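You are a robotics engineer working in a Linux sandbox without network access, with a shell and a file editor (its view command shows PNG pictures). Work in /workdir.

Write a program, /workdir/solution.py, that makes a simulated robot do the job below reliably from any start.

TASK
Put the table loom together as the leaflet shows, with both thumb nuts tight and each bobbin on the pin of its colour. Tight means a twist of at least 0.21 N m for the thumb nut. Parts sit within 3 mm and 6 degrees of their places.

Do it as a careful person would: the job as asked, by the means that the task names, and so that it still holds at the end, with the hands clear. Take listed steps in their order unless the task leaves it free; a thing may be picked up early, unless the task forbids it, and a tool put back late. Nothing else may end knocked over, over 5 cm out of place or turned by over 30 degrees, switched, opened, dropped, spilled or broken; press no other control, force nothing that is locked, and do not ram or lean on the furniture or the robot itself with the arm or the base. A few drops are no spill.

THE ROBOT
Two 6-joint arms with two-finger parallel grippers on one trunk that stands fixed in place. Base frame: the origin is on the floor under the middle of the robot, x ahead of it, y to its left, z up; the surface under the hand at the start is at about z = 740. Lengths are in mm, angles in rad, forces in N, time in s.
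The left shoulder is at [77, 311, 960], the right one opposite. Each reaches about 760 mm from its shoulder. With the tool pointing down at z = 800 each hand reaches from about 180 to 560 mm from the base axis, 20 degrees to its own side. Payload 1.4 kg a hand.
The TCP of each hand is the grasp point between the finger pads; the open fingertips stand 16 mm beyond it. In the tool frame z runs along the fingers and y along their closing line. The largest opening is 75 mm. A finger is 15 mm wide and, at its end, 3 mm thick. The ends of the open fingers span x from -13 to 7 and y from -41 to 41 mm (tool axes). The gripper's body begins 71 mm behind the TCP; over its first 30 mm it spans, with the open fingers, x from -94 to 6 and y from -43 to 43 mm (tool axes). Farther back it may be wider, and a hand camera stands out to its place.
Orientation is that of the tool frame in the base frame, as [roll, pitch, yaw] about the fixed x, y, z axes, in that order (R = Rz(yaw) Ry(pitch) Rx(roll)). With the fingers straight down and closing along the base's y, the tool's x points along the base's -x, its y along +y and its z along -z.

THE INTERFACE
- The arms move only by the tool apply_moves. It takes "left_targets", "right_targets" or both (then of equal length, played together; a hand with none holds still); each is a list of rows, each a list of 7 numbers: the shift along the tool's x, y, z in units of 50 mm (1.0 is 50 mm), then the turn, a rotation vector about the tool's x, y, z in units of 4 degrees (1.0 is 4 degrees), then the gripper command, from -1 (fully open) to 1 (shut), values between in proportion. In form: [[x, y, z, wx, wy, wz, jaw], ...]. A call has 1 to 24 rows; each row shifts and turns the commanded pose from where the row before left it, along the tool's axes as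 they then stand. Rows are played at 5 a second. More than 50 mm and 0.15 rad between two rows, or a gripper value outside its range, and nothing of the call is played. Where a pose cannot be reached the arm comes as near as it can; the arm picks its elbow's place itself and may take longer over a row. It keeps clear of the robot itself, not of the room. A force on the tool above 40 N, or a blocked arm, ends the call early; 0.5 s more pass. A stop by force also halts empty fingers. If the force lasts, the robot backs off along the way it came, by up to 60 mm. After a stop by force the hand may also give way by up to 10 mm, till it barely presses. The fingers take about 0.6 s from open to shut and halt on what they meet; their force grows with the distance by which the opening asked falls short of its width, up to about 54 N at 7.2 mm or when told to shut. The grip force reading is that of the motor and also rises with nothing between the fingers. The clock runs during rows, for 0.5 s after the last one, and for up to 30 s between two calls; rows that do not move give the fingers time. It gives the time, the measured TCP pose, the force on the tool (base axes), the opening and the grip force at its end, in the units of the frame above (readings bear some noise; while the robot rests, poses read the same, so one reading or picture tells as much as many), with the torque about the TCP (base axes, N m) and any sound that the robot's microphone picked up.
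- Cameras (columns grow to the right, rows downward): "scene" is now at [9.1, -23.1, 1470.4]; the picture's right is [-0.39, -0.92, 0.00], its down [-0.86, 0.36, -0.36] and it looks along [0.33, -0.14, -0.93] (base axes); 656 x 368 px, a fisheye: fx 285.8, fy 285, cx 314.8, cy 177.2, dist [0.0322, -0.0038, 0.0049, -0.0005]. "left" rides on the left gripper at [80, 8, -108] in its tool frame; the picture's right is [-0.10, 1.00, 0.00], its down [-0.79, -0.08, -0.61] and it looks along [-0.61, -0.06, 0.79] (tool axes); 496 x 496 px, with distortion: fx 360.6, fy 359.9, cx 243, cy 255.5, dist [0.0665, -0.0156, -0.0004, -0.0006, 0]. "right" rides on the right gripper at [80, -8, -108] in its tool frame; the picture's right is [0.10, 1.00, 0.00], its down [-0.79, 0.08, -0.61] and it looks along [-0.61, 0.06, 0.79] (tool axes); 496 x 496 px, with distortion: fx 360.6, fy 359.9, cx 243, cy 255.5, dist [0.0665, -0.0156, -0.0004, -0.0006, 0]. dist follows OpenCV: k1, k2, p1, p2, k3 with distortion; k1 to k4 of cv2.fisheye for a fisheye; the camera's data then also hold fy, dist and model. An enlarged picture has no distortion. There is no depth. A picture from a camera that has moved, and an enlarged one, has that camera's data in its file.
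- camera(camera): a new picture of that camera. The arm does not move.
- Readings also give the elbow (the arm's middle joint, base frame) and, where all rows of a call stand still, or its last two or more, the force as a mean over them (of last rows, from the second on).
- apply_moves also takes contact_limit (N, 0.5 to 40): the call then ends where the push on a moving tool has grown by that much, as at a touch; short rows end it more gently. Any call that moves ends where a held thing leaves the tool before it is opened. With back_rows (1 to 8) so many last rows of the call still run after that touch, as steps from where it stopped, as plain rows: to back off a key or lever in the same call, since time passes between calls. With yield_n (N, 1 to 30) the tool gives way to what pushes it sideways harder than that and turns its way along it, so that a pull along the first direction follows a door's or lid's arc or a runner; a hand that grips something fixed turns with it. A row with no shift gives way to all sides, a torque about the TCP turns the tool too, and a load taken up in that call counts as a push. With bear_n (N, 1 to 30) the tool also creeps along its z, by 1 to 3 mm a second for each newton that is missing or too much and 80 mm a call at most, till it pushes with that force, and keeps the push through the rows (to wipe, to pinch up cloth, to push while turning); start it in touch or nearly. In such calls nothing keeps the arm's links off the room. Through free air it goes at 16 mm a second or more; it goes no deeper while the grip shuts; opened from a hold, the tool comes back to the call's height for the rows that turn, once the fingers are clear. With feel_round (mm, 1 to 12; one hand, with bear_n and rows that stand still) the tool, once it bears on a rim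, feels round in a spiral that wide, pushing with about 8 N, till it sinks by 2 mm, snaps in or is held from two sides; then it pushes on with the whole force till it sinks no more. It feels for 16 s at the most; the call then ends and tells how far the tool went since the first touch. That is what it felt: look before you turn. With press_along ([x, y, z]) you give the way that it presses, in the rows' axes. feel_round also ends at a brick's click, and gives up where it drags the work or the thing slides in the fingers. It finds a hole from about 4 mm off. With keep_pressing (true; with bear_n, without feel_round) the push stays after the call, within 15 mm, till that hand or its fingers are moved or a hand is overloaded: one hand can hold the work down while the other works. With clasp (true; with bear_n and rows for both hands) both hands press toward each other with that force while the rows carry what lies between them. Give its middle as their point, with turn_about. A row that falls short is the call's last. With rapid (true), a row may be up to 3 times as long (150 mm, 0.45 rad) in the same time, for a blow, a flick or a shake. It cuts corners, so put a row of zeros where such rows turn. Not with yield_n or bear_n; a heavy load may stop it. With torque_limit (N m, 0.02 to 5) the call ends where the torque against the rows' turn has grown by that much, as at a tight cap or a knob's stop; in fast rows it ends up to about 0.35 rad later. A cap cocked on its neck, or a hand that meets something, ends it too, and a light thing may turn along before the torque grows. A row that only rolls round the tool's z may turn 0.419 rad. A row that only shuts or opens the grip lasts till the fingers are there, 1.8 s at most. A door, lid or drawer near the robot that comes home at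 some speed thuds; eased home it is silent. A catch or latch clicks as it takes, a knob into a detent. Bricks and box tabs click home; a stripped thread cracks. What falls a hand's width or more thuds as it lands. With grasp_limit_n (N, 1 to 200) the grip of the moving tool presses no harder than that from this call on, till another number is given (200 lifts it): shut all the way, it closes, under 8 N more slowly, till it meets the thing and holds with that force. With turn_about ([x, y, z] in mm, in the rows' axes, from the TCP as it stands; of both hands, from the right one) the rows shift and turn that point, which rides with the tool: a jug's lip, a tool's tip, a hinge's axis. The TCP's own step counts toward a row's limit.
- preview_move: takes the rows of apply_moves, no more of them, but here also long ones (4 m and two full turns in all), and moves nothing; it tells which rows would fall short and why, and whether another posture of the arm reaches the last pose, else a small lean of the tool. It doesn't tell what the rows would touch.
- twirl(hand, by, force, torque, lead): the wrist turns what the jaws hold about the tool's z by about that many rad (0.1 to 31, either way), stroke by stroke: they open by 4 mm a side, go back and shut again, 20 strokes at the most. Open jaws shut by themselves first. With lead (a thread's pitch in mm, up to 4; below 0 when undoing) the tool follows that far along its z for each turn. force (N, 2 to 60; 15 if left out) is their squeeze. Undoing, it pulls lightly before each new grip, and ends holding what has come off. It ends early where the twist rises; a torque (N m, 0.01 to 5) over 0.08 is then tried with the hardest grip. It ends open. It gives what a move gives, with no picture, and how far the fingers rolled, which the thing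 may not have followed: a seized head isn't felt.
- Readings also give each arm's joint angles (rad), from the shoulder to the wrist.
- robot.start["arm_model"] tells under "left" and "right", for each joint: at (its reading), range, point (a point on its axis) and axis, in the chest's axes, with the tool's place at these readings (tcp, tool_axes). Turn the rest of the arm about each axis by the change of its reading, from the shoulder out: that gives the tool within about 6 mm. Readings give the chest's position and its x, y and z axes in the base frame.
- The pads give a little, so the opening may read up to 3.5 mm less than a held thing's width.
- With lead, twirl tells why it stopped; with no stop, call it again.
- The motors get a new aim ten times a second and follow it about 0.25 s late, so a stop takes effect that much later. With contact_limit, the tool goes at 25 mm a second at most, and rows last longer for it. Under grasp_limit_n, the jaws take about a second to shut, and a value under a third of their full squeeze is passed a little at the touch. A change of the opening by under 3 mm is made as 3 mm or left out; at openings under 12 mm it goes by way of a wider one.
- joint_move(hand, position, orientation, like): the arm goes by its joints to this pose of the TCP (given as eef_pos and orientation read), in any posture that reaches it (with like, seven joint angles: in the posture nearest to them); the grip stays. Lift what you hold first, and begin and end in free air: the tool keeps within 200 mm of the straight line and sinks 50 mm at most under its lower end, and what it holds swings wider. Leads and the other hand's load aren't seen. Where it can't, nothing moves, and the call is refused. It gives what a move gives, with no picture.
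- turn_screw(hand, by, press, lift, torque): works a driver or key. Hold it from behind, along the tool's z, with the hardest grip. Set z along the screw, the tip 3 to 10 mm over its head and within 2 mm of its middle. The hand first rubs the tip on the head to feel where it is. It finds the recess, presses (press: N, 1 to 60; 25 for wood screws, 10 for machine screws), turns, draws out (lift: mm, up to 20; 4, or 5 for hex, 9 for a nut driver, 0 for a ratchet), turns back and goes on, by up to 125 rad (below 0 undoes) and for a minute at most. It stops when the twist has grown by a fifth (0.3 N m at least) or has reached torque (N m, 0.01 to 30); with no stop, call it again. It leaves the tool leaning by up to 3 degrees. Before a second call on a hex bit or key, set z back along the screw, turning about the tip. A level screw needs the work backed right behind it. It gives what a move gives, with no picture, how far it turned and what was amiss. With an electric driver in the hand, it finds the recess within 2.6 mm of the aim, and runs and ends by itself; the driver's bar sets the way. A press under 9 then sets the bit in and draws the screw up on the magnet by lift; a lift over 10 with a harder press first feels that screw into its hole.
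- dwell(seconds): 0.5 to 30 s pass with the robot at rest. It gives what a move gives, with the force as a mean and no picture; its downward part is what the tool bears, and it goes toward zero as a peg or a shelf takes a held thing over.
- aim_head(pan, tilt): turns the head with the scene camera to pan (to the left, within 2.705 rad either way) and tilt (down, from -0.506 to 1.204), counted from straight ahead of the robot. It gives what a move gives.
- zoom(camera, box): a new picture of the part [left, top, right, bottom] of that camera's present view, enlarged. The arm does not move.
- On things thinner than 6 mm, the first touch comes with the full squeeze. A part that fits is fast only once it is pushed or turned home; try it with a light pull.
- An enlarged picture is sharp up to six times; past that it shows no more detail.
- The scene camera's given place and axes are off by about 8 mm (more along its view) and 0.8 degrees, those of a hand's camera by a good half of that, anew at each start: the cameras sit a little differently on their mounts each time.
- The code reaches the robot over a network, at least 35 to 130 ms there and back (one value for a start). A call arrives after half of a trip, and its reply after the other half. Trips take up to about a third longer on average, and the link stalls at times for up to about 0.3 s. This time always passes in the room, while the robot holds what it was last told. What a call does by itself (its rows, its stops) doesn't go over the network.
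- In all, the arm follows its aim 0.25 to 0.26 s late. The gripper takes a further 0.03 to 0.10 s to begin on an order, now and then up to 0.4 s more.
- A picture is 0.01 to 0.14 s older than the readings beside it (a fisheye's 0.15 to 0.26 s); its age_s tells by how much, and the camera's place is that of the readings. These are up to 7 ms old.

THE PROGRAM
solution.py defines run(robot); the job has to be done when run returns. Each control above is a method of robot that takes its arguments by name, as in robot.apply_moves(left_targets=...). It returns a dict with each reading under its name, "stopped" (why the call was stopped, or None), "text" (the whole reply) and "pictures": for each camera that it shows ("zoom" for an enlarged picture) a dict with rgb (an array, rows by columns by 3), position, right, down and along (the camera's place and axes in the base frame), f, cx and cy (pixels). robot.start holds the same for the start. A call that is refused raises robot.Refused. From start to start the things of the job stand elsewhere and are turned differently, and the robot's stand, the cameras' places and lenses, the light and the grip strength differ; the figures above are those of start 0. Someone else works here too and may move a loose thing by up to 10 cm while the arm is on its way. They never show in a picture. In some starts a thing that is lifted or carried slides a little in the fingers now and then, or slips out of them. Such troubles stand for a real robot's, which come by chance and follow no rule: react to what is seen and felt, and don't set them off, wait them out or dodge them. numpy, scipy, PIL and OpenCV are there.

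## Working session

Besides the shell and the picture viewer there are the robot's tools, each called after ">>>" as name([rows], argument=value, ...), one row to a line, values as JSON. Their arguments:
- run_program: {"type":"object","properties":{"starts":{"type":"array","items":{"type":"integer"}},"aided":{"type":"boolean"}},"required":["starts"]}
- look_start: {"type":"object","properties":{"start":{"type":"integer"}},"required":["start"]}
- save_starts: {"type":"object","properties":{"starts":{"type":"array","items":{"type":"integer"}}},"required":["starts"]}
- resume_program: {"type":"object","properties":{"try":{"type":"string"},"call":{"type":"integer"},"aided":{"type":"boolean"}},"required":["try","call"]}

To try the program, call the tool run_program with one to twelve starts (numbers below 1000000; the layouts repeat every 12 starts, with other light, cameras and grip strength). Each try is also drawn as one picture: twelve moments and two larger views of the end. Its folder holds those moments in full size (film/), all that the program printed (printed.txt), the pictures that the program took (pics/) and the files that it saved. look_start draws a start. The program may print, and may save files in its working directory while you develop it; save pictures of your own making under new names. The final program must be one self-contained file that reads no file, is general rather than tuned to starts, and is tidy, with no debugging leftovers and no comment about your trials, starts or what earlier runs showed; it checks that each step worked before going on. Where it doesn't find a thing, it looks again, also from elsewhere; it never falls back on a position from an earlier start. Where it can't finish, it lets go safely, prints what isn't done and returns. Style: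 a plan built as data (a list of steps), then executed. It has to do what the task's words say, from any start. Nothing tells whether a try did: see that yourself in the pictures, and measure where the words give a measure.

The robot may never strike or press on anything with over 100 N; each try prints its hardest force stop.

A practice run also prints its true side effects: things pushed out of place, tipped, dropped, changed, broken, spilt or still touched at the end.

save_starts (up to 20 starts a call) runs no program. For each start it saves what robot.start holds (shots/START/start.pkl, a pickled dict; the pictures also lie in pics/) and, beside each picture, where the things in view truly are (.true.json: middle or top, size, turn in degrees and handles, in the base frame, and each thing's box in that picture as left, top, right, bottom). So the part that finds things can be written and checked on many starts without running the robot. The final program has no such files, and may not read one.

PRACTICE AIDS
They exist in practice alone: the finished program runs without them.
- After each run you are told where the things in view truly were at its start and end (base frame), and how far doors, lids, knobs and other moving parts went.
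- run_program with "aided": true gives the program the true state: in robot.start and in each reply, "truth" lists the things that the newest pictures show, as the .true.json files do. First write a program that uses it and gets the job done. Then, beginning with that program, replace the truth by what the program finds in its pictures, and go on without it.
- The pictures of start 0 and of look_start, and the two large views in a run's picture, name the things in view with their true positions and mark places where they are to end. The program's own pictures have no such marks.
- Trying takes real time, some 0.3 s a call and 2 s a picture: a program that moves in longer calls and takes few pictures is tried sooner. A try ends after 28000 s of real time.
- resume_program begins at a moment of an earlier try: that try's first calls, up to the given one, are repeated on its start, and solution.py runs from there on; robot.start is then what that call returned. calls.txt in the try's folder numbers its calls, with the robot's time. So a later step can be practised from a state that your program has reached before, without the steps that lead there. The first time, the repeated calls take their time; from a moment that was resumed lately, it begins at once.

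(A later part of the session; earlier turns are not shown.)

```bash
cd /workdir && cat src/70_builder.py
```

```text
# ---------------------------------------------------------------------------
# Picking and placing
# ---------------------------------------------------------------------------

class Seat:
    """Where a part is to sit: on what (None: the table), and how deep it goes in.

    A tight mouth is given by its half sizes; slant is how far the way down to it leans to the robot's left.
    """

    def __init__(self, base, local, depth=0.0, mouth=None, slant=0.0):
        self.base, self.local, self.depth, self.mouth, self.slant = base, local, depth, mouth, slant
        self.up = EZ + slant * EY

    @property
    def world(self):
        return self.local if self.base is None else self.base.world @ self.local

    def alike(self, turn):
        return Seat(self.base, self.local @ turn, self.depth, self.mouth, self.slant)

    def holds(self, part):
        offs = (gap(self.world @ turn, part.world) for turn in part.kind.alike)
        return any(np.linalg.norm(off[:3]) < 2.8 and np.linalg.norm(off[3:]) < 7 * DEG for off in offs)


class Leg:
    """One carrying of a part: the arm, the grip's number, the part's alike turn for it, and the seat."""

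    def __init__(self, price, arm, grip, turn, seat):
        self.price, self.arm, self.grip, self.turn, self.seat = price, arm, grip, turn, seat


class Builder:
    PICK_SLACK, PLACE_SLACK = 6.0, 2.5
    REGRIP_PRICE = 1.5
    TRUSTED = 2.7       # the doubt about a hand's place that is left to the looks on the way
    SPOTS = ((380, 0), (330, 100), (330, -100), (290, 0), (300, 200), (300, -200))    # free table, to put things down
    POSTS = ((335, 455, 1060), (235, 480, 1090))                                      # where the cameras stand aside
    # Into a tight mouth: shift along, across, up; share of the tilt along, across; yaw; force along, across, down.
    DIP = [(-2, -2, 5, 1, 1, 0, 0, 0, 0), (-2, -2, 1.5, 1, 1, 0, 0, 0, 0), (-2, -2, -1.5, 1, 1, 0, 0, 0, 0.3),
           (-2, -2, -2, 1, 1, 0, 0, 0, 1.2), (0.5, -2, -2, 1, 1, 0, 1.2, 0, 1.2), (2.5, -2, -2, 1, 1, 0, 2.5, 0, 1.2),
           (2.5, -2, -2, 0.6, 1, 0, 2.5, 0, 1.2), (2, -2, -2, 0, 1, 0, 2.5, 0, 1.2), (2, 0.5, -2, 0, 1, 0, 2, 1.2, 1.2),
           (2, 2.5, -2, 0, 1, 0.7, 2, 2.5, 1.2), (2, 2.5, -3, 0, 0.8, -0.7, 2, 2.5, 1.5),
           (1.5, 2, -4, 0, 0.45, 0.5, 1.5, 2, 2), (1, 1, -6, 0, 0.1, -0.5, 1, 1.2, 2), (0, 0, -10, 0, 0, 0, 0, 0, 2.5),
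           (0, 0, -14, 0, 0, 0, 0, 0, 3), (0, 0, -14, 0, 0, 0, 0, 0, 3)]

    def __init__(self, bench):
        self.bench = bench
        self.excused, self.stand = set(), 0

    # -- choosing --

    def table(self, arm, part, where, slack, rise):
        """The prices of an arm's grips on a part at a pose, by alike turn and grip."""
        kind = part.kind
        aside = Node('hand', self.post(self.bench.other(arm)), arm.hand.shape)
        tools = where @ kind.alike[:, None] @ kind.grips[None]
        return arm.prices(tools.reshape(-1, 4, 4), np.tile(kind.widths, len(kind.alike)), slack,
                          self.bench.obstacles(part) + [aside], rise).reshape(len(kind.alike), -1)

    def rate(self, arm, part, where, slack, rise):
        """For each grip of a part at a pose: the price of its easiest alike turn, and that turn."""
        prices = self.table(arm, part, where, slack, rise)
        return prices.min(0), part.kind.alike[prices.argmin(0)]

    def rates(self, part, where, slack, rise):
        return [self.rate(arm, part, where, slack, rise) for arm in self.bench.arms]

    def best_leg(self, part, picks, puts, seat):
        legs = []
        for arm, (pick, turns), (put, ends) in zip(self.bench.arms, picks, puts):
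            prices = pick + put + part.kind.prices
            i = prices.argmin()
            legs.append(Leg(prices[i], arm, i, turns[i], seat.alike(ends[i])))
        return min(legs, key=lambda leg: leg.price)

    def free_spot(self, part):
        """A place on the table with room for a part."""
        corners = [apply(thing.world, np.linspace(thing.shape.corners, thing.shape.middle, 5).reshape(-1, 3))
                   for thing in self.bench.things if thing is not part and thing.name in STOCK]
        room = [min((np.linalg.norm(each[:, :2] - spot, axis=1).min() for each in corners), default=np.inf)
                for spot in self.SPOTS]
        return np.r_[self.SPOTS[np.minimum(room, part.shape.radius + 25).argmax()], TABLE_Z]

    def stages(self, part, rolls):
        """Seats on the table at which a part can be gripped anew."""
        spot = self.free_spot(part)
        return [Seat(None, flat(*spot, yaw * DEG) @ resting(part.shape, roll))
                for roll in rolls for yaw in range(0, max(1, LIES[part.name][roll]), 30)]

    def next_leg(self, part, seat):
        """The first leg of the easiest way to a seat: straight there, or by places to grip anew."""
        picks = self.rates(part, part.world, self.PICK_SLACK, 35)
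        puts = self.rates(part, seat.world, self.PLACE_SLACK, seat.depth + 22)
        best = self.best_leg(part, picks, puts, seat)
        log(f'  direct {best.price:.1f}')  #DEV
        regrip = self.REGRIP_PRICE * (4 if part.name == 'roller' else 1)
        for rolls, enough in (([0], 2 * regrip + 2), (LIES[part.name], 30)):
            stages = self.stages(part, rolls) if best.price > enough else []
            rates = [self.rates(part, stage.world, self.PICK_SLACK, 35) for stage in stages]
            onward = [self.best_leg(part, rate, puts, seat).price for rate in rates]
            for stage, rate, price in zip(stages, rates, onward):
                further = min(self.best_leg(part, rate, to, seat).price + then for to, then in zip(rates, onward))
                leg = self.best_leg(part, picks, rate, stage)
                leg.price += regrip + min(price, regrip + further)
                best = min(best, leg, key=lambda each: each.price)
        if not np.isfinite(best.price):
            raise Setback(f'no grip brings the {part.name} to its place')
        log(f'  leg {best.price:.1f} {best.arm.name} pick', desc(best.arm, part.world @ best.turn @ part.kind.grips[best.grip]), 'put', desc(best.arm, best.seat.world @ part.kind.grips[best.grip]), 'grip', part.kind.grips[best.grip][:3, 3])  #DEV
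        return best

    # -- moving --

    def go(self, arm, path, opening=None, **options):
        if not arm.play(path, opening, **options):
            raise Setback(arm.stopped)

    def around(self, arm):
        return self.bench.obstacles(arm.held) + self.bench.other(arm).body

    def way(self, arm, goal, width):
        path = arm.route(goal, self.around(arm), max(arm.width, width))
        if path is None:
            raise Setback('there is no free way')
        return path

    def descend(self, arm, goal, up, top, bottom=0.0, share=1.0):
        self.go(arm, arm.descent(goal, up, top, bottom))
        if not arm.take_up_lag(share=share):
            raise Setback('something is in the way')

    def arrive(self, arm, goal, up, least, opening=None):
        """Go over a pose, as low as is well clear of everything; returns that height."""
        arm.goal, width = goal, opening or arm.width
        height = arm.free_height(goal, up, width, self.around(arm), least)
        self.go(arm, self.way(arm, shifted(goal, up * (height + 18)), width), opening)
        self.descend(arm, goal, up, height + 18, height)
        return height

    def post(self, arm):
        """Where a hand stands aside, with its camera on the loom."""
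        target = (self.bench.board.at if self.bench.board else np.array([560, 0, TABLE_Z])) + (15, 0, 60)
        x, y, z = self.POSTS[self.stand % len(self.POSTS)]
        eye = np.array([x, 0.3 * target[1] + arm.side * y, z])
        return arm.sighting(eye, rot(EZ * arm.side * 14 * DEG) @ unit(target - eye))

    def park(self, arm):
        """Send a hand to its post; False if it stands there already."""
        if arm.parked and distance(arm.hand.local, self.post(arm)) < 60:
            return False
        path = self.way(arm, self.post(arm), OPEN)
        self.go(arm, path, np.where(np.arange(len(path)) < len(path) // 2, arm.opening, OPEN))
        arm.drop_lead()
        arm.parked, arm.goal = True, None
        return True

    def calibrate(self, arm):
        """Look at the board from the postures in which the hand's true pose is in doubt."""
        bench, calibration = self.bench, arm.calibration
        eyes = np.array(list(itertools.product((340, 450, 560), (-40, 90, 220), (980, 1060)))) * (1, arm.side, 1)
        eyes = eyes + EY * bench.board.at[1]
        tools = np.array([arm.sighting(eye, unit(bench.board.at - eye), roll * DEG)
                          for eye in eyes for roll in range(0, 360, 45)])
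        postures, spare, room, _ = calibration.inverse(tools)
        able = (spare > 15) & (room > 0.15) & (arm.clearances(tools, OPEN, self.around(arm)) > 39)
        for _ in range(4):
            doubts = [np.trace(calibration.doubt(q)[:3, :3]) if each else 0 for q, each in zip(postures, able)]
            log(f'  calibrate {arm.name}: {able.sum()} postures, doubt {np.sqrt(max(doubts)):.1f}')  #DEV
            if max(doubts) < self.TRUSTED ** 2:
                break
            able[np.argmax(doubts)] = False
            self.go(arm, self.way(arm, tools[np.argmax(doubts)], OPEN), OPEN)
            bench.look(arm)
        if self.park(arm):
            bench.look(arm)

    def set_watch(self, arm):
        """Have the other hand watch an arm's work."""
        if self.park(self.bench.other(arm)):
            self.bench.look(self.bench.other(arm))

    def withdraw(self, arm, part=None):
        """Open the fingers a little, if they are shut, and rise from what is between them."""
        here, opening = arm.hand.local, arm.opening
        if opening == 0 or arm.stopped:
            opening = min(OPEN, arm.width + 2 * self.slack(arm, here, arm.width, part, 8))
        arm.relax([opening if arm.stopped else arm.opening] * 2 + [opening] * 3)
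        height = arm.free_height(here, way_out(here), opening, self.around(arm), 24)
        self.go(arm, arm.line(shifted(here, way_out(here) * (height + 6)), step=10))

    def set_down(self, arm):
        """Put the held part on free table, in the way of lying that is nearest to how it is held."""
        part = arm.held
        seats = [stage.alike(turn) for stage in self.stages(part, LIES[part.name]) for turn in part.kind.alike]
        as_held = shifted(arm.hand.local, self.free_spot(part) - part.middle)
        tools = np.array([seat.world @ inv(part.local) for seat in seats] + [as_held])
        turning = np.arccos(np.clip(tools[:, 2, :3] @ as_held[2, :3], -1, 1))
        prices = arm.prices(tools, np.full(len(tools), arm.width), 3.0, self.around(arm), 30) + 12 * turning
        tool = tools[prices.argmin()] if np.isfinite(prices.min()) else as_held

        def touching():
            balls = arm.balls(tool[None], arm.width)[2][0]
            lowest = min(apply(tool @ part.local, part.shape.corners)[:, 2].min(), (balls[:, 2] - balls[:, 3]).min())
            return raised(tool, TABLE_Z - lowest)

        height = self.arrive(arm, touching(), EZ, 14)
        self.bench.look(arm, part, [SLID], watched=True)
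        arm.play(arm.descent(touching(), EZ, height))
        arm.held = None
        part.attach(None)

    def stand_back(self):
        """Empty both hands safely and send them to their posts."""
        for arm in self.bench.arms:
            part = arm.held
            if part and arm.width < 6:
                arm.held = None
                part.attach(None)
                self.bench.lose(part)
            elif part:
                self.set_down(arm)
            near = arm.clearances(arm.hand.local[None], arm.width, self.bench.obstacles())[0] < 11
            if near or arm.opening == 0 or arm.stopped:
                self.withdraw(arm, part)
        for arm in self.bench.arms:
            self.park(arm)

    def slack(self, arm, tool, width, part, most):
        """How far the fingers can open on each side of a part."""
        things = self.bench.obstacles(part)
        for slack in np.arange(most, 2.9, -1.0):
            if clearance(arm.balls(tool[None], width, slack)[2][:, :2 * len(FINGER_POINTS)], things).min() > 1.2:
                return slack
        return self.PLACE_SLACK

    def sight(self, arm, part, doubt=None, watched=False):
        """Measure a part's pose, allowing for more if it is not as thought."""
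        wider = [SLID, spread(6, 6)] if part is arm.held else [] if part.step else [spread((6, 6, 2), (2, 2, 5))]
        if not self.bench.look(arm, part, [part.cov if doubt is None else doubt, *wider], watched):
            if not part.step:
                self.bench.doubted.add(part)
            raise Setback(f'the {part.name} is not seen')

    def check_neighbours(self):
        """Stop for a new survey if the last look missed a loose part."""
        missed = {thing for thing in self.bench.missed - self.excused if thing.name in STOCK and not thing.step}
        self.excused |= missed
        if missed:
            raise Setback(f'the {missed.pop().name} nearby is not seen')

    # -- picking --

    def straddle(self, arm, part, held, width):
        """Bring the open fingers round a part; returns how far they are then off the grip."""
        opening = width + 2 * max(self.PICK_SLACK, self.slack(arm, part.world @ held, width, part, 9))
        up = way_out(part.world @ held)
        height = self.arrive(arm, part.world @ held, up, 20, opening)
        self.sight(arm, part, part.cov if part.step else part.cov + spread((2, 2, 0.2), (0.1, 0.1, 2)))
        self.check_neighbours()
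        for _ in range(3):
            self.descend(arm, part.world @ held, up, height, share=0.6)
            self.sight(arm, part)
            off = inv(held) @ inv(part.world) @ arm.hand.local
            log('  at grip, off', dg(gap(part.world @ held, arm.hand.local)))  #DEV
            if np.abs(off[:3, 3]).max() < 2.2:
                break
            height = 16
        return off

    def pick(self, arm, part, grip):
        held, width = part.kind.grips[grip], part.kind.widths[grip]
        off = self.straddle(arm, part, held, width)
        self.go(arm, [arm.aim] * 3, 0.0)
        log('  width', arm.width, 'of', width)  #DEV
        if abs(arm.width - width + 1) > 3.5:
            raise Setback('the grip missed')
        part.put(inv(held @ pose(off[:3, 3] * (1, 0, 1), rot(rotvec(off[:3, :3]) * EY))), arm.hand)
        arm.held, part.cov = part, HELD
        self.go(arm, arm.line(raised(arm.aimed, 24), step=8))
        self.sight(arm, part)

    # -- placing --

    def dipping(self, arm, seat):
        """Poses, forces and their points by which a part enters a tight mouth.

        It comes down tilted, so that one corner dips in, and is drawn against the mouth's end and then its side.
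        """
        half, axes = np.array(seat.mouth, float), self.bench.board.world[:3, :3]
        way = np.sign((arm.link.points[0] - seat.world[:3, 3]) @ axes)[:2]
        order, steps = np.argsort(-half), []
        for row in self.DIP:
            shift, share, drag = (np.array(pair)[order] * way for pair in (row[0:2], row[3:5], row[6:8]))
            tilt, low = share * np.clip(0.9 / half, 3 * DEG, 9 * DEG), axes @ np.r_[share * half, 0]
            leaning = turned(seat.world, seat.world[:3, 3] + low, axes @ (-tilt[1], tilt[0], row[5] * DEG))
            part = shifted(leaning, axes @ np.r_[shift, seat.depth + row[2]])
            steps.append((part, axes @ np.r_[drag, -row[8]], part[:3, 3] + low))
        return steps

    def lowering(self, seat):
        """Poses, forces and their points by which a part goes into a seat that leads it."""
        heights = np.r_[np.linspace(seat.depth + 5, 0, 2 + int(seat.depth // 4)), 0, 0]
        return [(shifted(seat.world, min(h, seat.depth) * EZ + max(h - seat.depth, 0) * seat.up), -EZ * (h == 0),
                 seat.world[:3, 3]) for h in heights]

    def rocking(self, seat, height):
        """Poses, forces and their points by which a part that is partly in is worked home."""
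        steps = []
        for i, a in enumerate(np.arange(12) * np.pi / 3):
            out = np.array([np.cos(a), np.sin(a), 0]) * (i < 10)
            part = raised(nudge(seat.world, np.r_[out, np.cross(out, EZ) * DEG]), height * max(0, 1 - i / 8))
            steps.append((part, 1.2 * out - 3 * EZ, part[:3, 3]))
        return steps

    def press(self, arm, seat, steps):
        """Lead the held part through some steps in touch; returns how high it then is over its seat."""
        tools = [part @ inv(arm.held.local) for part, _, _ in steps]
        pushes = [np.r_[force, np.cross(point - tool[:3, 3], force)] for tool, (_, force, point) in zip(tools, steps)]
        self.go(arm, [arm.calibration.aim(tool) for tool in tools], pushes=pushes, steady=True)
        log('  pressed, off', dg(gap(seat.world, arm.held.world)), 'F', arm.force)  #DEV
        self.sight(arm, arm.held, HELD + spread(1, 1), watched=True)
        log('  seen, off', dg(gap(seat.world, arm.held.world)), truth_of(self.bench, arm.held))  #DEV
        return gap(seat.world, arm.held.world)[2]

    def place(self, arm, seat):
        part = arm.held

        def steps():
            return self.dipping(arm, seat) if seat.mouth else self.lowering(seat)

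        def hover():
            return steps()[0][0] @ inv(part.local)

        height = self.arrive(arm, hover(), seat.up, 14)
        self.sight(arm, part, HELD + SLID / 4, watched=True)
        for attempt in range(14):
            self.descend(arm, hover(), seat.up, height, share=0.6)
            self.sight(arm, part, watched=True)
            off = gap(steps()[0][0], part.world)
            log('  over seat, off', dg(off), truth_of(self.bench, part))  #DEV
            height = 18
            if np.abs(off[:2]).max() > min(1.2 + 0.2 * attempt, 2.4) or np.abs(off[3:]).max() > DEG:
                continue
            left = self.press(arm, seat, steps()[1:])
            if left > 2 and (left < seat.depth - 3 or not seat.mouth):
                left = self.press(arm, seat, self.rocking(seat, left))
            if left < 2.5:
                return self.release(arm, seat)
            self.go(arm, arm.line(shifted(hover(), seat.up * height), step=8))
        raise Setback(f'the {part.name} does not go in')

    def release(self, arm, seat):
        """Let a part go where it sits, and rise from it."""
        part = arm.held
        part.put(seat.local, seat.base)
        arm.held, part.cov = None, at_rest(part)
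        self.withdraw(arm, part)
        self.sight(arm, part, spread(2, 2), watched=True)
        log('  released, off', dg(gap(seat.world, part.world)), truth_of(self.bench, part))  #DEV

    def carry(self, part, seat):
        """Bring a part to a seat."""
        for _ in range(4):
            leg = self.next_leg(part, seat)
            self.set_watch(leg.arm)
            part.put(part.local @ leg.turn, part.parent)
            self.pick(leg.arm, part, leg.grip)
            self.place(leg.arm, leg.seat)
            if leg.seat.base:
                return
```

```bash
cd /workdir && cat src/50_arm.py src/60_bench.py
```

```text
# ---------------------------------------------------------------------------
# One arm: moving its true pose, by rows of apply_moves
# ---------------------------------------------------------------------------

OPEN, FULL_GRIP = 75.0, 200


def camera_pose(picture):
    axes = np.array([picture['right'], picture['down'], picture['along']]).T
    return pose(picture['position'], Rotation.from_matrix(axes).as_matrix())


def between(a, b, step, turn):
    """Poses on the straight way from a to b, without a."""
    way = gap(a, b)
    count = max(1, int(np.ceil(max(np.linalg.norm(way[:3]) / step, np.linalg.norm(way[3:]) / turn))))
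    return [nudge(a, way * i / count) for i in range(1, count + 1)]


class Arm:
    STIFFNESS = np.array([80, 80, 80, 10, 10, 10]) * 1000.0             # N mm for each rad that a joint gives
    FRICTION = np.array([0.002, 0.007, 0.005, 0.005, 0.003, 0.003])     # how far each joint trails its command
    RUN_IN = np.array([0.009, 0.012, 0.012, 0.015, 0.012, 0.012])       # the way that it needs to trail steadily

    def __init__(self, robot, name):
        self.robot, self.name = robot, name
        self.side = 1 if name == 'left' else -1
        start = robot.start
        self.link = Linkage(start['arm_model'][name], pose(start['chest position'], np.array(start['chest axes']).T))
        self.calibration = Calibration(self.link)
        self.hand = Node(name, np.eye(4), palm_shape(), margin=2)
        self.fingers = [Node('finger', np.eye(4), finger_shape(side), self.hand, margin=1.3) for side in (-1, 1)]
        self.limbs = [Node('limb', np.eye(4), limb_shape(length), margin=5) for length in self.link.lengths]
        self.q = self.held = self.stopped = self.goal = None
        self.parked, self.squeeze = False, FULL_GRIP
        self.failures = []      # the goals at which the present step has gone wrong
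        self.read(start)
        self.command, self.aim, self.opening = self.reading, self.q, self.width
        self.bias, self.trail = np.zeros(6), np.zeros(6)
        self.lens = start['pictures'][name]
        self.camera = Node('camera', inv(self.reading) @ camera_pose(self.lens), parent=self.hand)

    @property
    def body(self):
        return [self.hand, *self.fingers, *self.limbs]

    def read(self, reply):
        self.reading = pose(reply[self.name + '_eef_pos'],
                            Rotation.from_euler('xyz', reply[self.name + '_orientation']).as_matrix())
        q = np.array(reply[self.name + '_joint angles'])[JOINTS]
        if self.q is not None:
            self.calibration.moved(q - self.q)
        short = (line for line in reply.get('text', '').splitlines() if 'out of reach' in line)
        self.q, self.width, self.stopped = q, reply[self.name + '_width'], reply.get('stopped') or next(short, None)
        self.force, self.torque = np.array(reply[self.name + '_force']), np.array(reply[self.name + '_torque'])
        self.hand.local = self.calibration.predict(q)[0]
        for finger, side in zip(self.fingers, (-1, 1)):
            finger.local = pose((0, side * self.width / 2, 0))
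        joints = self.link.forward(q)[1]
        for limb, a, b in zip(self.limbs, joints[1:], joints[2:]):
            along, across = unit(b - a), unit(np.cross(b - a, b - joints[0] + EZ))
            limb.local = pose(a, np.array([along, across, np.cross(along, across)]).T)

    @property
    def aimed(self):
        """The true pose that the arm was last sent to."""
        return self.calibration.predict(self.aim)[0]

    def sighting(self, eye, sight, roll=0.0):
        """The tool's pose at which its camera looks from a place along a direction."""
        across = unit(np.cross(EZ, sight))
        axes = np.array([np.cross(across, sight), across, sight]).T @ rot(EZ * roll) @ rot(EY * 25 * DEG)
        return pose(eye - axes @ self.camera.local[:3, 3], axes)

    def give(self, q, push):
        """How far the joints give under the held part's weight and a push (force, and torque about the TCP)."""
        tool, points, axes = self.link.forward(q)
        torques = np.cross(axes, tool[:3, 3] - points) @ push[:3] + axes @ push[3:]
        if self.held:
            centre = apply(tool @ self.held.local, self.held.shape.middle)
            torques += np.cross(axes, centre - points)[:, 2] * self.held.kind.weight
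        return torques / self.STIFFNESS

    def play(self, path, opening=None, pushes=0.0, steady=False, squeeze=FULL_GRIP):
        """Go through joint angles, with one opening and push for all or one for each. False if the arm was stopped.

        The commands lead each joint by its friction; with steady, that lead stays as it is.
        """
        openings = np.broadcast_to(self.opening if opening is None else opening, len(path)).clip(0, OPEN)
        targets, last = [], self.command
        for q, width, push in zip(path, openings, np.broadcast_to(pushes, (len(path), 6))):
            for sense in () if steady else (self.trail, self.calibration.sense):
                sense[:] = np.clip(sense + (q - self.aim) / 0.002, -1, 1)
            target = nudge(self.link.forward(q + self.trail * self.FRICTION + self.give(q, push))[0], self.bias)
            target = target if distance(last, target) > 0.2 else last
            targets += [(m, width) for m in between(last, target, 49, 0.148)]
            last, self.aim = target, q
        self.opening, self.parked = openings[-1], False
        options = {} if squeeze == self.squeeze == FULL_GRIP else {'grasp_limit_n': squeeze}
        self.squeeze = squeeze
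        for first in range(0, len(targets), 24):
            rows, passed = [], []
            for target, width in targets[first:first + 24]:
                step = inv(self.command) @ target
                rows.append([*(step[:3, 3] / 50), *(rotvec(step[:3, :3]) / (4 * DEG)), 1 - 2 * width / OPEN])
                passed += between(self.command, target, 1, 0.004)
                self.command = target
            self.read(self.robot.apply_moves(**{self.name + '_targets': np.round(rows, 7).tolist()}, **options))
            if self.stopped:
                self.command, self.aim = min(passed, key=lambda m: distance(m, self.reading)), self.q
                if 'measured' in self.stopped or 'out of reach' in self.stopped:
                    self.command, self.bias = self.reading, np.zeros(6)
                log(f'  STOPPED {self.name}: {self.stopped} F {self.force}')  #DEV
                return False
        return True

    def take_up_lag(self, most=13.0, share=1.0):
        """From here on, lead the commands by what the tool now falls short. False if that is too much for free air."""
        lag = gap(self.link.forward(self.q)[0], self.link.forward(self.aim)[0])
        log('    lag', dg(lag), 'bias', dg(self.bias), 'trail', self.trail)  #DEV
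        if extent(lag) > most or extent(self.bias + lag) > 25:
            self.aim = self.q
            return False
        self.bias, self.aim = self.bias + share * lag, self.aim + share * (self.q - self.aim)
        return True

    def drop_lead(self):
        """In free air: end the lead, and count the commands from the readings if the two have drifted apart."""
        usual = self.link.forward(self.q + self.trail * self.FRICTION)[0]
        log('    drift', dg(gap(usual, self.command)), 'bias', dg(self.bias))  #DEV
        self.bias = np.zeros(6)
        if distance(usual, self.command) > 6:
            self.command = usual

    def relax(self, openings):
        """Stay where the arm is without pushing, while the fingers go through some openings."""
        self.trail[:] = 0
        return self.play([self.q] * len(openings), openings, steady=True)

    def line(self, *goals, step=25.0, turn=0.1):
        """Joint angles along straight ways through true poses."""
        ends = (self.aimed, *goals)
        return [self.calibration.aim(m) for a, b in zip(ends, ends[1:]) for m in between(a, b, step, turn)]

    def descent(self, goal, up, top, bottom=0.0):
        """Joint angles straight down to a pose, each joint coming from one side so that it trails steadily."""
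        aim = self.calibration.aim
        side = np.sign(aim(shifted(goal, 10 * up)) - aim(goal) - 0.002 * self.trail + 1e-9)
        shares = np.linspace(1, 0, 4 + int((top - bottom) // 14)) ** 1.4
        path = np.array([aim(shifted(goal, up * (bottom + (top - bottom) * share))) for share in shares])
        extra = side * np.maximum(self.RUN_IN - side * (path[0] - path[2]), 0)
        path[:2] += np.outer((1, 0.4), extra)
        return [path[0], *path, path[-1]]

    def balls(self, tools, widths, slack=0.0):
        """For many tool poses: reach to spare, room to the joints' ends, and balls that cover hand and arm."""
        _, spare, room, arm = self.calibration.inverse(tools)
        reach = np.broadcast_to(widths, len(tools))[:, None] / 2 + slack * (FINGER_POINTS[:, 1] > 0)
        fingers = [tools_apply(tools, (FINGER_POINTS + reach[..., None] * EY) * (1, side, 1)) for side in (-1, 1)]
        palm = palm_balls(self.side)
        centres = np.concatenate([*fingers, tools_apply(tools, palm[:, :3]), arm[..., :3]], 1)
        radii = np.r_[np.zeros(len(FINGER_POINTS) * 2), palm[:, 3] + 3, arm[0, :, 3] + 3]
        return spare, room, np.concatenate([centres, np.broadcast_to(radii[:, None], (*centres.shape[:2], 1))], 2)

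    def clearances(self, tools, width, things):
        """For many tool poses: how far the hand, the arm and what they hold are from things."""
        balls = self.balls(tools, width)[2]
        if self.held:
            carried = tools_apply(tools @ self.held.local, self.held.kind.points)
            balls = np.concatenate([balls, np.pad(carried, ((0, 0), (0, 0), (0, 1)))], 1)
        return clearance(balls, things)

    def free_height(self, goal, up, width, things, least):
        """How far over a pose the hand and what it holds are well clear of everything."""
        heights = np.arange(least, 160.0, 4)
        free = self.clearances(np.array([shifted(goal, h * up) for h in heights]), width, things) > 11
        return heights[free.argmax()]

    def prices(self, tools, widths, slack, things, rise):
        """How awkward each tool pose is to work at and to rise from; infinite where it cannot be done."""
        higher, leaving = tools.copy(), tools.copy()
        higher[:, 2, 3] += rise
        leaving[:, :3, 3] += 16 * way_out(tools)
        spare, room = np.min([self.calibration.inverse(t)[1:3] for t in (tools, higher)], 0)
        clear = np.where((spare > 7) & (room > 0.07) & (np.abs(tools[:, 2, 1]) < 0.8) & (tools[:, 2, 2] < 0.2), 8.0, 0)
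        for poses in (tools, leaving):
            able = np.flatnonzero(clear > 0.4)
            for some in np.array_split(able, 1 + len(able) // 300) if len(able) else ():
                balls = self.balls(poses[some], widths[some], slack)[2]
                clear[some] = np.minimum(clear[some], clearance(balls, things, 8.0))
        price = sum(most * np.exp(-np.maximum(margin, 0) / scale)
                    for most, margin, scale in ((4, spare, 14), (3, room, 0.12), (3, clear, 1.5)))
        misses = (((tools - goal)[:, :3] * (2.5, 2.5, 2.5, 0.025)) ** 2 for goal in self.failures)
        repeats = np.maximum(sum(np.exp(-miss.sum((1, 2))) for miss in misses) - 1, 0)
        return np.where(clear > 0.4, price + 0.6 * (1 + tools[:, 2, 2]) + 4 * repeats, np.inf)

    def lifted(self, tool, level):
        """A pose raised to a level, and drawn toward the shoulder where that is out of reach."""
        tool = raised(tool, max(0, level - tool[2, 3]))
        back = unit((self.link.points[0] - tool[:3, 3]) * (1, 1, 0))
        for _ in range(40):
            if self.calibration.inverse(tool[None])[1][0] > 9:
                break
            tool = shifted(tool, 4 * back)
        return tool

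    def route(self, goal, things, width):
        """Joint angles that go up, over and down to a true pose, as low as is safe; None if there is no way."""
        start, best = self.aimed, (8.0, None)
        room = min(0.03, self.calibration.inverse(start[None])[2][0] - 0.03)
        for level in np.arange(min(start[2, 3], goal[2, 3]), 1100, 12):
            ups = [self.lifted(m, level) for m in (start, goal)]
            a, b = self.calibration.inverse(np.array(ups))[0]
            count = 1 + int(max(np.linalg.norm(gap(*ups)[:3]) / 15, np.abs(a - b).max() / 0.05))
            tools = np.array([self.link.forward(q)[0] for q in np.linspace(a, b, count + 1)])
            down = np.array(between(ups[1], goal, 12, 0.1))
            clear = min(self.clearances(tools, width, things).min(), self.clearances(down, width, things).min() + 8)
            if self.calibration.inverse(tools)[2].min() > room and clear > best[0] + 1:
                best = (clear, ups)
                if clear > 24:
                    break
        if best[1] is None:
            return None
        up, over = best[1]
        a, b = self.calibration.aim(up), self.calibration.aim(over)
        count = 1 + int(max(np.linalg.norm(gap(up, over)[:3]) / 38, np.abs(a - b).max() / 0.11,
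                            np.linalg.norm(gap(up, over)[3:]) / 0.13))
        down = [self.calibration.aim(m) for m in between(over, goal, 22, 0.1)]
        return self.line(up, step=35) + [a] + list(np.linspace(a, b, count + 1)[1:]) + [b] + down


# ---------------------------------------------------------------------------
# The bench: where everything is, kept up by pictures
# ---------------------------------------------------------------------------

RESTING = spread((0.6, 0.6, 0.2), (0.15, 0.15, 0.5))
ROLLING = spread((1.5, 1.5, 0.2), (0.15, 0.15, 1.0))
HELD = spread((1.0, 0.3, 1.0), (0.7, 1.5, 0.7))
SLID = spread((7.0, 0.5, 7.0), (1.0, 7.0, 1.0))
FIRM, SHAKEN = spread(0, 0), spread(3.5, 0.7)


class Setback(Exception):
    """Something did not go as meant; the step is begun again from what is then seen."""


def at_rest(thing):
    """The doubt about the pose of a thing that has been left alone."""
    return ROLLING if thing.name == 'roller' else RESTING


def fisheye_pixel(picture, point):
    c = apply(inv(camera_pose(picture)), point)
    angle = np.arctan2(np.hypot(*c[:2]), c[2])
    bent = angle * (1 + np.dot(picture['dist'][:4], angle ** np.array([2, 4, 6, 8])))
    return (picture['cx'], picture['cy']) + bent * unit(c[:2]) * (picture['f'], picture['fy'])


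class Bench:
    def __init__(self, robot):
        self.robot = robot
        self.arms = [Arm(robot, name) for name in ('left', 'right')]
        self.things, self.fences, self.lost = [], [Thing('trunk', np.eye(4))], []
        self.missed, self.doubted = set(), set()
        self.board = self.fisheye = None
        self.neck = Node('neck', np.eye(4))
        self.head = Node('head', np.eye(4), parent=self.neck, cov=spread(8, 0.8))
        self.pins = {}

    def other(self, arm):
        return self.arms[arm is self.arms[0]]

    def blockers(self):
        return self.things + [node for arm in self.arms for node in arm.body]

    def obstacles(self, *but):
        return [thing for thing in self.things if thing not in but] + self.fences

    def lose(self, thing):
        """A thing is no longer where it was thought to be."""
        self.things.remove(thing)
        self.lost.append(thing)

    def turn_head(self, pan=0.0, tilt=0.95):
        self.robot.aim_head(pan=pan, tilt=tilt)
        self.fisheye = self.robot.camera(camera='scene')['pictures']['scene']
        self.neck.local = camera_pose(self.fisheye)

    def zoom(self, camera, lens, middle, half):
        size = np.array(lens['rgb'].shape[1::-1])
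        u, v = np.clip(middle, half, size - half).round().astype(int).tolist()
        return self.robot.zoom(camera=camera, box=[u - half, v - half, u + half, v + half])['pictures']['zoom']

    def glance(self, point):
        """The data of an enlarged picture by the head's camera, round a point."""
        return self.zoom('scene', self.fisheye, fisheye_pixel(self.fisheye, point), 58)

    def panorama(self):
        """One sharp picture of the table before the robot, put together from enlarged ones of the head's camera."""
        f = 5.2 * self.fisheye['f']
        corners = apply(inv(self.neck.local), list(itertools.product(*WORKPLACE, (TABLE_Z, TABLE_Z + 60))))
        corners = f * corners[:, :2] / corners[:, 2:]
        centre, size = -corners.min(0), np.ptp(corners, axis=0).astype(int)
        total, weights = np.zeros((size[1], size[0], 3), np.float32), np.zeros((size[1], size[0], 1), np.float32)
        for x, y in itertools.product((625, 345), (-480, -165, 165, 480)):
            data = self.glance((x, y * (x + 900) / 1525, TABLE_Z))
            scale, rgb = f / data['f'], np.float32(data['rgb'])
            warp = np.c_[scale * np.eye(2), centre - scale * np.array([data['cx'], data['cy']])]
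            ramps = [np.minimum(np.arange(n), np.arange(n)[::-1]) ** 4.0 for n in rgb.shape[:2]]
            weight = cv2.warpAffine(np.float32(np.outer(*ramps)), warp, tuple(size))[..., None]
            total += weight * cv2.warpAffine(rgb, warp, tuple(size), flags=cv2.INTER_CUBIC)
            weights += weight
        rgb = np.uint8((total / np.maximum(weights, 1e-6)).clip(0, 255))
        cv2.imwrite(f"pano_{_T['calls']}.jpg", rgb[..., ::-1], [1, 96]); pickle.dump(dict(f=f, cx=centre[0], cy=centre[1], cam=self.head.world, truth=self.robot.last.get('truth')), open(f"pano_{_T['calls']}.pkl", 'wb'))  #DEV
        return Picture(dict(rgb=rgb, f=f, cx=centre[0], cy=centre[1]), self.head)

    def shoot(self, arm, point=None, span=150.0):
        """A picture by a hand's camera: all that it sees, or enlarged round a point."""
        size = np.array(arm.lens['rgb'].shape[1::-1])
        middle, half = size / 2, int(size.min()) // 2
        if point is not None:
            c = apply(inv(arm.camera.world), point)
            middle = (arm.lens['cx'], arm.lens['cy']) + arm.lens['f'] * c[:2] / max(c[2], 1)
            half = min(half, int(arm.lens['f'] * span / np.linalg.norm(c)))
        return Picture(self.zoom(arm.name, arm.lens, middle, half), arm.camera)

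    def find_mount(self, arm):
        """Measure where a hand's camera sits, from its own fingers."""
        arm.camera.cov = spread(3.5, 0.5)
        fit = Fit([self.shoot(arm)], arm.fingers, [arm.camera], arm.fingers).run()
        show(fit, f'mount {arm.name} {fit.support(*arm.fingers)[0]:.2f}')  #DEV
        return fit.support(*arm.fingers)[0] > 0.6

    def look(self, arm, focus=None, doubts=(), watched=False):
        """Fit the hand, and a part that it holds or is near, to new pictures. False if they do not fit.

        Where they do not fit well, the part is sought within each further doubt, and the hand more widely.
        """
        arms, pictures = [arm], [self.shoot(arm)]
        if watched:
            pictures.append(Picture(self.glance(focus.middle), self.head))
        if watched and self.other(arm).parked:
            arms.append(self.other(arm))
            pictures.append(self.shoot(arms[1], focus.middle - 25 * EZ))
        dump_look(self, arm, focus, doubts, watched, arms)  #DEV
        rest = [thing for thing in self.things if thing is not focus and any(p.shows(thing) for p in pictures)]
        for thing in rest:
            thing.local = thing.anchor
        for each in arms:
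            each.hand.cov = each.calibration.doubt(each.q)
        lead = [arm.hand, focus] if focus else [arm.hand]
        free = lead + [each.hand for each in arms[1:]] + [self.head] + rest
        doubts, tried = doubts or [focus and focus.cov], []
        for shake, doubt in [(FIRM, doubt) for doubt in doubts] + [(SHAKEN, doubts[0])]:
            covs = [arm.hand.cov + shake, doubt][:len(lead)] + [node.cov for node in free[len(lead):]]
            fit = Fit(pictures, lead[1:] + rest, free, self.blockers(), block_diag(*covs), rest).run(lead=len(lead))
            grades = [fit.grade(arm.hand, [p for p in fit.probes if p.picture is pictures[0] and p.node is not focus])]
            grades += [fit.grade(focus, [p for p in fit.probes if p.node is focus])] if focus else []
            show(fit, f'look {arm.name} hand {dg(fit.strain()[:6])} rest {np.round(fit.support(*rest), 2)}' + (f' {focus.name} {dg(fit.strain()[6:12])} {np.round(fit.support(focus), 2)}' if focus else '') + ' grades ' + ' '.join(f'{g:.2f}' for g in grades) + ''.join(f' !{t.name} {fit.support(t)[0]:.2f}/{fit.support(t)[1]:.0f}' for t in rest if fit.support(t)[0] < 0.4 and fit.support(t)[1] > 10))  #DEV
            good = fit.support(focus)[0] > 0.55 if focus else fit.support(*rest)[0] > 0.45
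            tried.append((good, sum(grades) - 0.05 * len(tried), shake, fit, [node.local for node in free]))
            fit.place(fit.prior)
            if good and min(grades) > 0.5:
                break
        good, _, shake, fit, locals_ = max(tried, key=lambda each: each[:2])
        if good:
            head = self.head.local
            fit.place(locals_)
            self.head.local = head
            arm.calibration.unsettle(shake)
            for each in arms:
                each.calibration.learn(each.q, each.hand.local, fit.cov_of(each.hand))
            self.missed = {thing for thing in rest if fit.support(thing)[0] < 0.25 and fit.support(thing)[1] > 20}
        if focus:
            focus.anchor = focus.local
        return good
```

```bash
cd /workdir && cat src/65_survey.py src/90_plan.py
```

```text
# ---------------------------------------------------------------------------
# Surveying the table, with both hands standing aside
# ---------------------------------------------------------------------------

class Surveyor:
    FOUND, ASTRAY, STEADY = spread((4, 4, 1), (0.3, 0.3, 3)), spread(7, 9), spread(1, 0.1)
    BOARD = spread((0.3, 0.3, 0.01), (0.01, 0.01, 0.1))

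    def __init__(self, bench):
        self.bench = bench

    def count(self, name):
        return sum(thing.name == name for thing in self.bench.things)

    def missing(self):
        return [name for name, count in STOCK.items() if self.count(name) < count]

    def overlaps(self, part):
        points = apply(part.world, part.shape.corners * 0.6 + part.shape.middle * 0.4)
        points = np.linspace(points, part.middle, 4).reshape(-1, 3)
        return clearance(np.pad(points, ((0, 0), (0, 1))), self.bench.obstacles(part)) < -1.5

    def guesses(self, view, name, rolls):
        """Things of a name that a picture seems to show, with their support, the best first."""
        found = []
        for roll in rolls:
            for place in scan(view, name, roll, self.bench.things, 8):
                thing = Thing(name, place, self.FOUND)
                fit = Fit([view.cut(thing, 40)], [thing], [thing], self.bench.blockers()).run(count=2)
                share, count = fit.support(thing)
                found.append((share * count / (count + 3), thing))
        return sorted(found, key=lambda pair: -pair[0])

    def find_board(self, view):
        """Find the board anywhere; returns the covariance of its pose and the head's."""
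        bench = self.bench
        tried, head = [], bench.head.local
        for place in scan(view, 'board', 0, [], 3):
            board = Thing('board', place, spread((30, 30, 0.1), (0.02, 0.02, 3)))
            fit = Fit([view.cut(board, 40)], [board], [board, bench.head], bench.blockers()).run(lead=2)
            tried.append((fit.support(board)[0], board.local, bench.head.local, fit.posterior))
            bench.head.local = head
        support, place, head, cov = max(tried, key=lambda each: each[0])
        log(f'  board {support:.2f} at', place[:3, 3])  #DEV
        if support < (0.4 if bench.board else 0.7):
            raise Setback('the board is not seen')
        bench.head.local = head
        bench.board = bench.board or Thing('board', place, self.BOARD)
        bench.board.put(place, None)
        bench.things.append(bench.board)
        return cov

    def find_head_mount(self, cov):
        """Measure where the head's camera sits, and with it the board's place, by turning the head both ways."""
        bench, board = self.bench, self.bench.board
        for pan in (0.4, -0.4):
            bench.turn_head(pan, 0.55)
            picture = Picture(bench.glance(board.middle), bench.head)
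            fit = Fit([picture], [board], [board, bench.head], bench.blockers(), cov).run(lead=2)
            show(fit, f'head mount {fit.support(board)[0]:.2f} {dg(gap(np.eye(4), bench.head.local))} board {board.at} {heading(board.world) / DEG:.2f}')  #DEV
            if fit.support(board)[0] > 0.6:
                cov = fit.posterior
            else:
                fit.place(fit.prior)
        bench.turn_head()
        bench.head.cov, board.anchor = self.STEADY, board.local

    def find_trays(self, view):
        trays = [Thing('tray', place, RESTING) for place in find_trays(view)]
        self.bench.things = [thing for thing in self.bench.things if thing.name != 'tray'] + trays

    def settle(self, view):
        """Fit the head's camera and all things to a picture; returns those that it does not show at their places."""
        bench = self.bench
        fit = Fit([view], bench.things, [bench.head] + bench.things, bench.blockers())
        fit.refine()
        show(fit, 'survey ' + ' '.join(f'{t.name[:3]} {fit.support(t)[0]:.2f}' for t in bench.things if t.name != 'tray') + f' head {dg(fit.strain()[:6])}')  #DEV
        return [thing for thing in bench.things
                if fit.support(thing)[1] > 8 and fit.support(thing)[0] < (0.45 if thing.step else 0.58)]

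    def take_stock(self, view):
        """Find everything for the first time, standing as it was laid out."""
        bench = self.bench
        Fit([view.cut(bench.board, 40)], [bench.board], [bench.head], bench.blockers()).run()
        self.find_trays(view)
        bench.fences.append(Thing('leaflet', bench.board.local))
        for y in PIN_YS:
            disc = Thing('disc', flat(PIN_X, y, BOARD_TOP), parent=bench.board)
            bench.pins[f'{colour_of(view, disc, bench.blockers())} pin'] = disc
        for name, count in STOCK.items():
            for support, part in self.guesses(view, name, [0]):
                if support > 0.66 and self.count(name) < count and not self.overlaps(part):
                    bench.things.append(part)
                    part.colour = colour_of(view, part, bench.blockers())
        self.settle(view)
        for thing in bench.things:
            thing.anchor, thing.cov = thing.local, self.BOARD if thing is bench.board else at_rest(thing)

    def check_stock(self, view):
        """Give up the things that are no longer where they were."""
        bench = self.bench
        for thing in bench.things:
            thing.local = thing.anchor
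        gone = self.settle(view)
        if bench.board in gone:
            bench.things.remove(bench.board)
            try:
                self.find_board(view)
            except Setback:
                bench.things.append(bench.board)
                raise
            gone = self.settle(view)
        self.find_trays(view)
        for part in bench.things[:]:
            if part.name in STOCK and (part in gone or part in bench.doubted):
                log('  gone:', part.name, part.colour, part.at)  #DEV
                bench.lose(part)
        bench.doubted.clear()

    def examine(self, view, part):
        """Measure a part's whole pose with all three cameras; returns its support."""
        bench = self.bench
        pictures = [view.cut(part, 50)] + [bench.shoot(arm, part.middle, part.shape.radius + 45) for arm in bench.arms]
        part.cov = self.ASTRAY
        fit = Fit(pictures, [part], [part], bench.blockers()).run(count=5)
        share, count = fit.support(part)
        show(fit, f'examine {part.name} {share:.2f}/{count:.0f} at {part.middle} lean {lean_of(part.world) / DEG:.0f} moved {dg(fit.strain())} overlap {self.overlaps(part)} {truth_of(bench, part)}')  #DEV
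        colours = (colour_of(picture, part, bench.blockers() + [part]) for picture in pictures)
        part.colour = next(filter(None, colours), part.colour)
        return 0.0 if self.overlaps(part) else share * count / (count + 6)

    def admit(self, part):
        """Take a part that is found again into the stock. If it has not moved, it keeps its role."""
        bench = self.bench
        part.cov = spread(1, 1)
        lost = [old for old in bench.lost if old.name == part.name]
        old = min(lost, key=lambda each: np.linalg.norm(each.middle - part.middle), default=None)
        if old:
            bench.lost.remove(old)
        if old and old.step and np.linalg.norm(old.middle - part.middle) < 5:
            part = old
        else:
            part.local = grounded(part, bench.things)
        part.attach(part.parent)
        bench.things.append(part)

    def candidates(self, views, name):
        """Sets of guesses at a part of a name: where one was, turned or not, and then lying anywhere in each view."""
        yield [Thing(name, turned(old.world, old.middle, EZ * yaw * DEG)) for old in self.bench.lost if old.name == name
               for yaw in range(0, 1 if old.step else max(1, LIES[name][0]), 45)]
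        for view in views:
            guesses = [pair for pair in self.guesses(view, name, LIES[name]) if not self.overlaps(pair[1])]
            log('  guesses', [(round(s, 2), p.middle.round().tolist(), round(lean_of(p.world) / DEG)) for s, p in guesses[:4]])  #DEV
            yield [part for support, part in guesses[:4] if support > max(0.35, guesses[0][0] - 0.2)]

    def seek(self, views, name):
        """Find one more part of a name. False if there is none."""
        tried = [(0.48, None)]
        for parts in self.candidates(views, name):
            tried += [(self.examine(views[0], part), part) for part in parts]
            support, part = max(tried, key=lambda pair: pair[0])
            if support > 0.62:
                break
        if part:
            self.admit(part)
        return bool(part)

    def survey(self):
        """Bring all poses up to date; returns the names of the parts that are not found."""
        bench = self.bench
        if not bench.board:
            self.find_head_mount(self.find_board(bench.panorama()))
        views = [bench.panorama()]
        (self.check_stock if bench.pins else self.take_stock)(views[0])
        for arm in bench.arms:
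            if not bench.look(arm):
                arm.calibration.forget()
                if not bench.look(arm):
                    raise Setback(f"the {arm.name} hand's camera does not find the table")
        if self.missing():
            views += [bench.shoot(arm) for arm in bench.arms]
        for name in self.missing():
            while name in self.missing() and self.seek(views, name):
                pass
        return self.missing()


# ---------------------------------------------------------------------------
# The plan, in the leaflet's order
# ---------------------------------------------------------------------------

SUNK = BOARD_TOP - TENON
ACROSS = 90 * DEG
FAR_AXLE, NEAR_AXLE = (flat(FRAME_X + x, 0, SUNK + AXLE_Z, ACROSS) for x in (NOTCH_X, -NOTCH_X))
IN_NOTCH = dict(on='board', depth=SIDE_TOP + AXLE - AXLE_Z)
ON_TOP = dict(at=flat(0, 0, SIDE_TOP), depth=STUD_TOP - SIDE_TOP)
ON_STUD = dict(at=flat(0, 0, STUD_TOP - 4), depth=4)
ON_PIN = dict(at=flat(0, 0, 0), depth=PIN_TOP - BOARD_TOP)

PLAN = [
    dict(fit='right side', part='side', on='board', at=flat(FRAME_X, -SIDE_Y, SUNK), depth=TENON, mouth=(65, 8)),
    dict(fit='left side', part='side', on='board', at=flat(FRAME_X, SIDE_Y, SUNK), depth=TENON, mouth=(65, 8)),
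    dict(fit='heddle', part='heddle', on='board', at=flat(FRAME_X, 0, SUNK, ACROSS), depth=TENON, mouth=(5, 60)),
    dict(fit='warp roller', part='roller', colour='white', at=FAR_AXLE, **IN_NOTCH),
    dict(fit='kilim roller', part='roller', colour='red', at=NEAR_AXLE, **IN_NOTCH),
    dict(fit='right rail', part='rail', on='right side', **ON_TOP),
    dict(fit='left rail', part='rail', on='left side', **ON_TOP),
    dict(fit='right nut', part='nut', on='right side', slant=-0.25, **ON_STUD),
    dict(tighten='right nut'),
    dict(fit='left nut', part='nut', on='left side', slant=0.25, **ON_STUD),
    dict(tighten='left nut'),
    dict(fit='yellow bobbin', part='bobbin', colour='yellow', on='yellow pin', **ON_PIN),
    dict(fit='blue bobbin', part='bobbin', colour='blue', on='blue pin', **ON_PIN),
    dict(fit='red bobbin', part='bobbin', colour='red', on='red pin', **ON_PIN),
    dict(fit='comb', part='comb', on='board', at=flat(PIN_X, COMB_Y, SUNK, ACROSS), depth=TENON, mouth=(6, 22)),
    dict(centre='warp roller'),
    dict(centre='kilim roller'),
    dict(centre='heddle'),
]


def title(step):
    return '{} the {}'.format(*next(iter(step.items())))


class Job:
    TRIES, ROUNDS = 9, 80   # the most setbacks in a row, and the most beginnings of steps in all

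    def __init__(self, robot):
        self.bench = Bench(robot)
        self.builder, self.surveyor = Builder(self.bench), Surveyor(self.bench)
        self.troubles = (Setback, robot.Refused, np.linalg.LinAlgError)

    def named(self, name):
        """The board, a pin, or the part that a step has fitted; None if there is none."""
        bench = self.bench
        return {'board': bench.board, **bench.pins, **{thing.step: thing for thing in bench.things}}.get(name)

    def seat(self, step):
        if not self.named(step['on']):
            raise Setback(f"the {step['on']} is not seen")
        return Seat(self.named(step['on']), step['at'], step['depth'], step.get('mouth'), step.get('slant', 0))

    def parts_for(self, step):
        return [thing for thing in self.bench.things
                if thing.name == step['part'] and thing.colour == step.get('colour') and not thing.step]

    def is_done(self, step):
        """Whether a step is done; a part that is seen to sit in its seat is taken as fitted from then on."""
        if 'fit' not in step:
            part = self.named(*step.values())
            return bool(part) and part.checked
        if self.named(step['on']) and not self.named(step['fit']):
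            seat = self.seat(step)
            for part in filter(seat.holds, self.parts_for(step)):
                part.attach(seat.base)
                part.step = step['fit']
        return bool(self.named(step['fit']))

    def undone(self):
        return [step for step in PLAN if not self.is_done(step)]

    def execute(self, step):
        for arm in self.bench.arms:
            self.builder.calibrate(arm)
        if 'tighten' in step:
            return Tightener(self.builder, self.named(step['tighten'])).tighten()
        if 'centre' in step:
            return Centrer(self.builder, self.named(step['centre'])).centre()
        seat, parts = self.seat(step), self.parts_for(step)
        if not parts:
            raise Setback(f"the {step['fit']} is not found")
        self.builder.carry(min(parts, key=lambda part: np.linalg.norm(part.at - seat.world[:3, 3])), seat)
        if not self.is_done(step):
            raise Setback(f"the {step['fit']} does not sit in its place")
        self.builder.excused.clear()

    def look_round(self):
        """Survey the table with the hands out of the way, and again from elsewhere if a part is not found."""
        for _ in Builder.POSTS:
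            self.builder.stand_back()
            self.builder.stand += 1
            if not self.surveyor.survey():
                break
        self.builder.stand = 0

    def work(self):
        bench, failures = self.bench, 0
        bench.turn_head()
        for arm in bench.arms:
            bench.find_mount(arm)
        for _ in range(self.ROUNDS):
            try:
                self.look_round()
                steps = self.undone()
                save_state(self)  #DEV
                if not steps:
                    return
                log('STEP', title(steps[0]))  #DEV
                self.execute(steps[0])
                failures = 0
                for arm in bench.arms:
                    arm.failures.clear()
            except self.troubles as setback:
                print(f'Setback: {setback}')
                log('SETBACK', setback)  #DEV
                failures += 1
                if failures == self.TRIES:
                    return
                for arm in bench.arms:
                    arm.failures += [] if arm.goal is None else [arm.goal]

    def finish(self):
        for _ in range(3):
            try:
                self.builder.stand_back()
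                break
            except self.troubles as setback:
                print(f'Setback while letting go: {setback}')
        steps = self.undone()
        print('Not done: ' + ', '.join(map(title, steps)) if steps else 'The loom is put together.')


def run(robot):
    job = Job(robot)
    job.work()
    job.finish()
```

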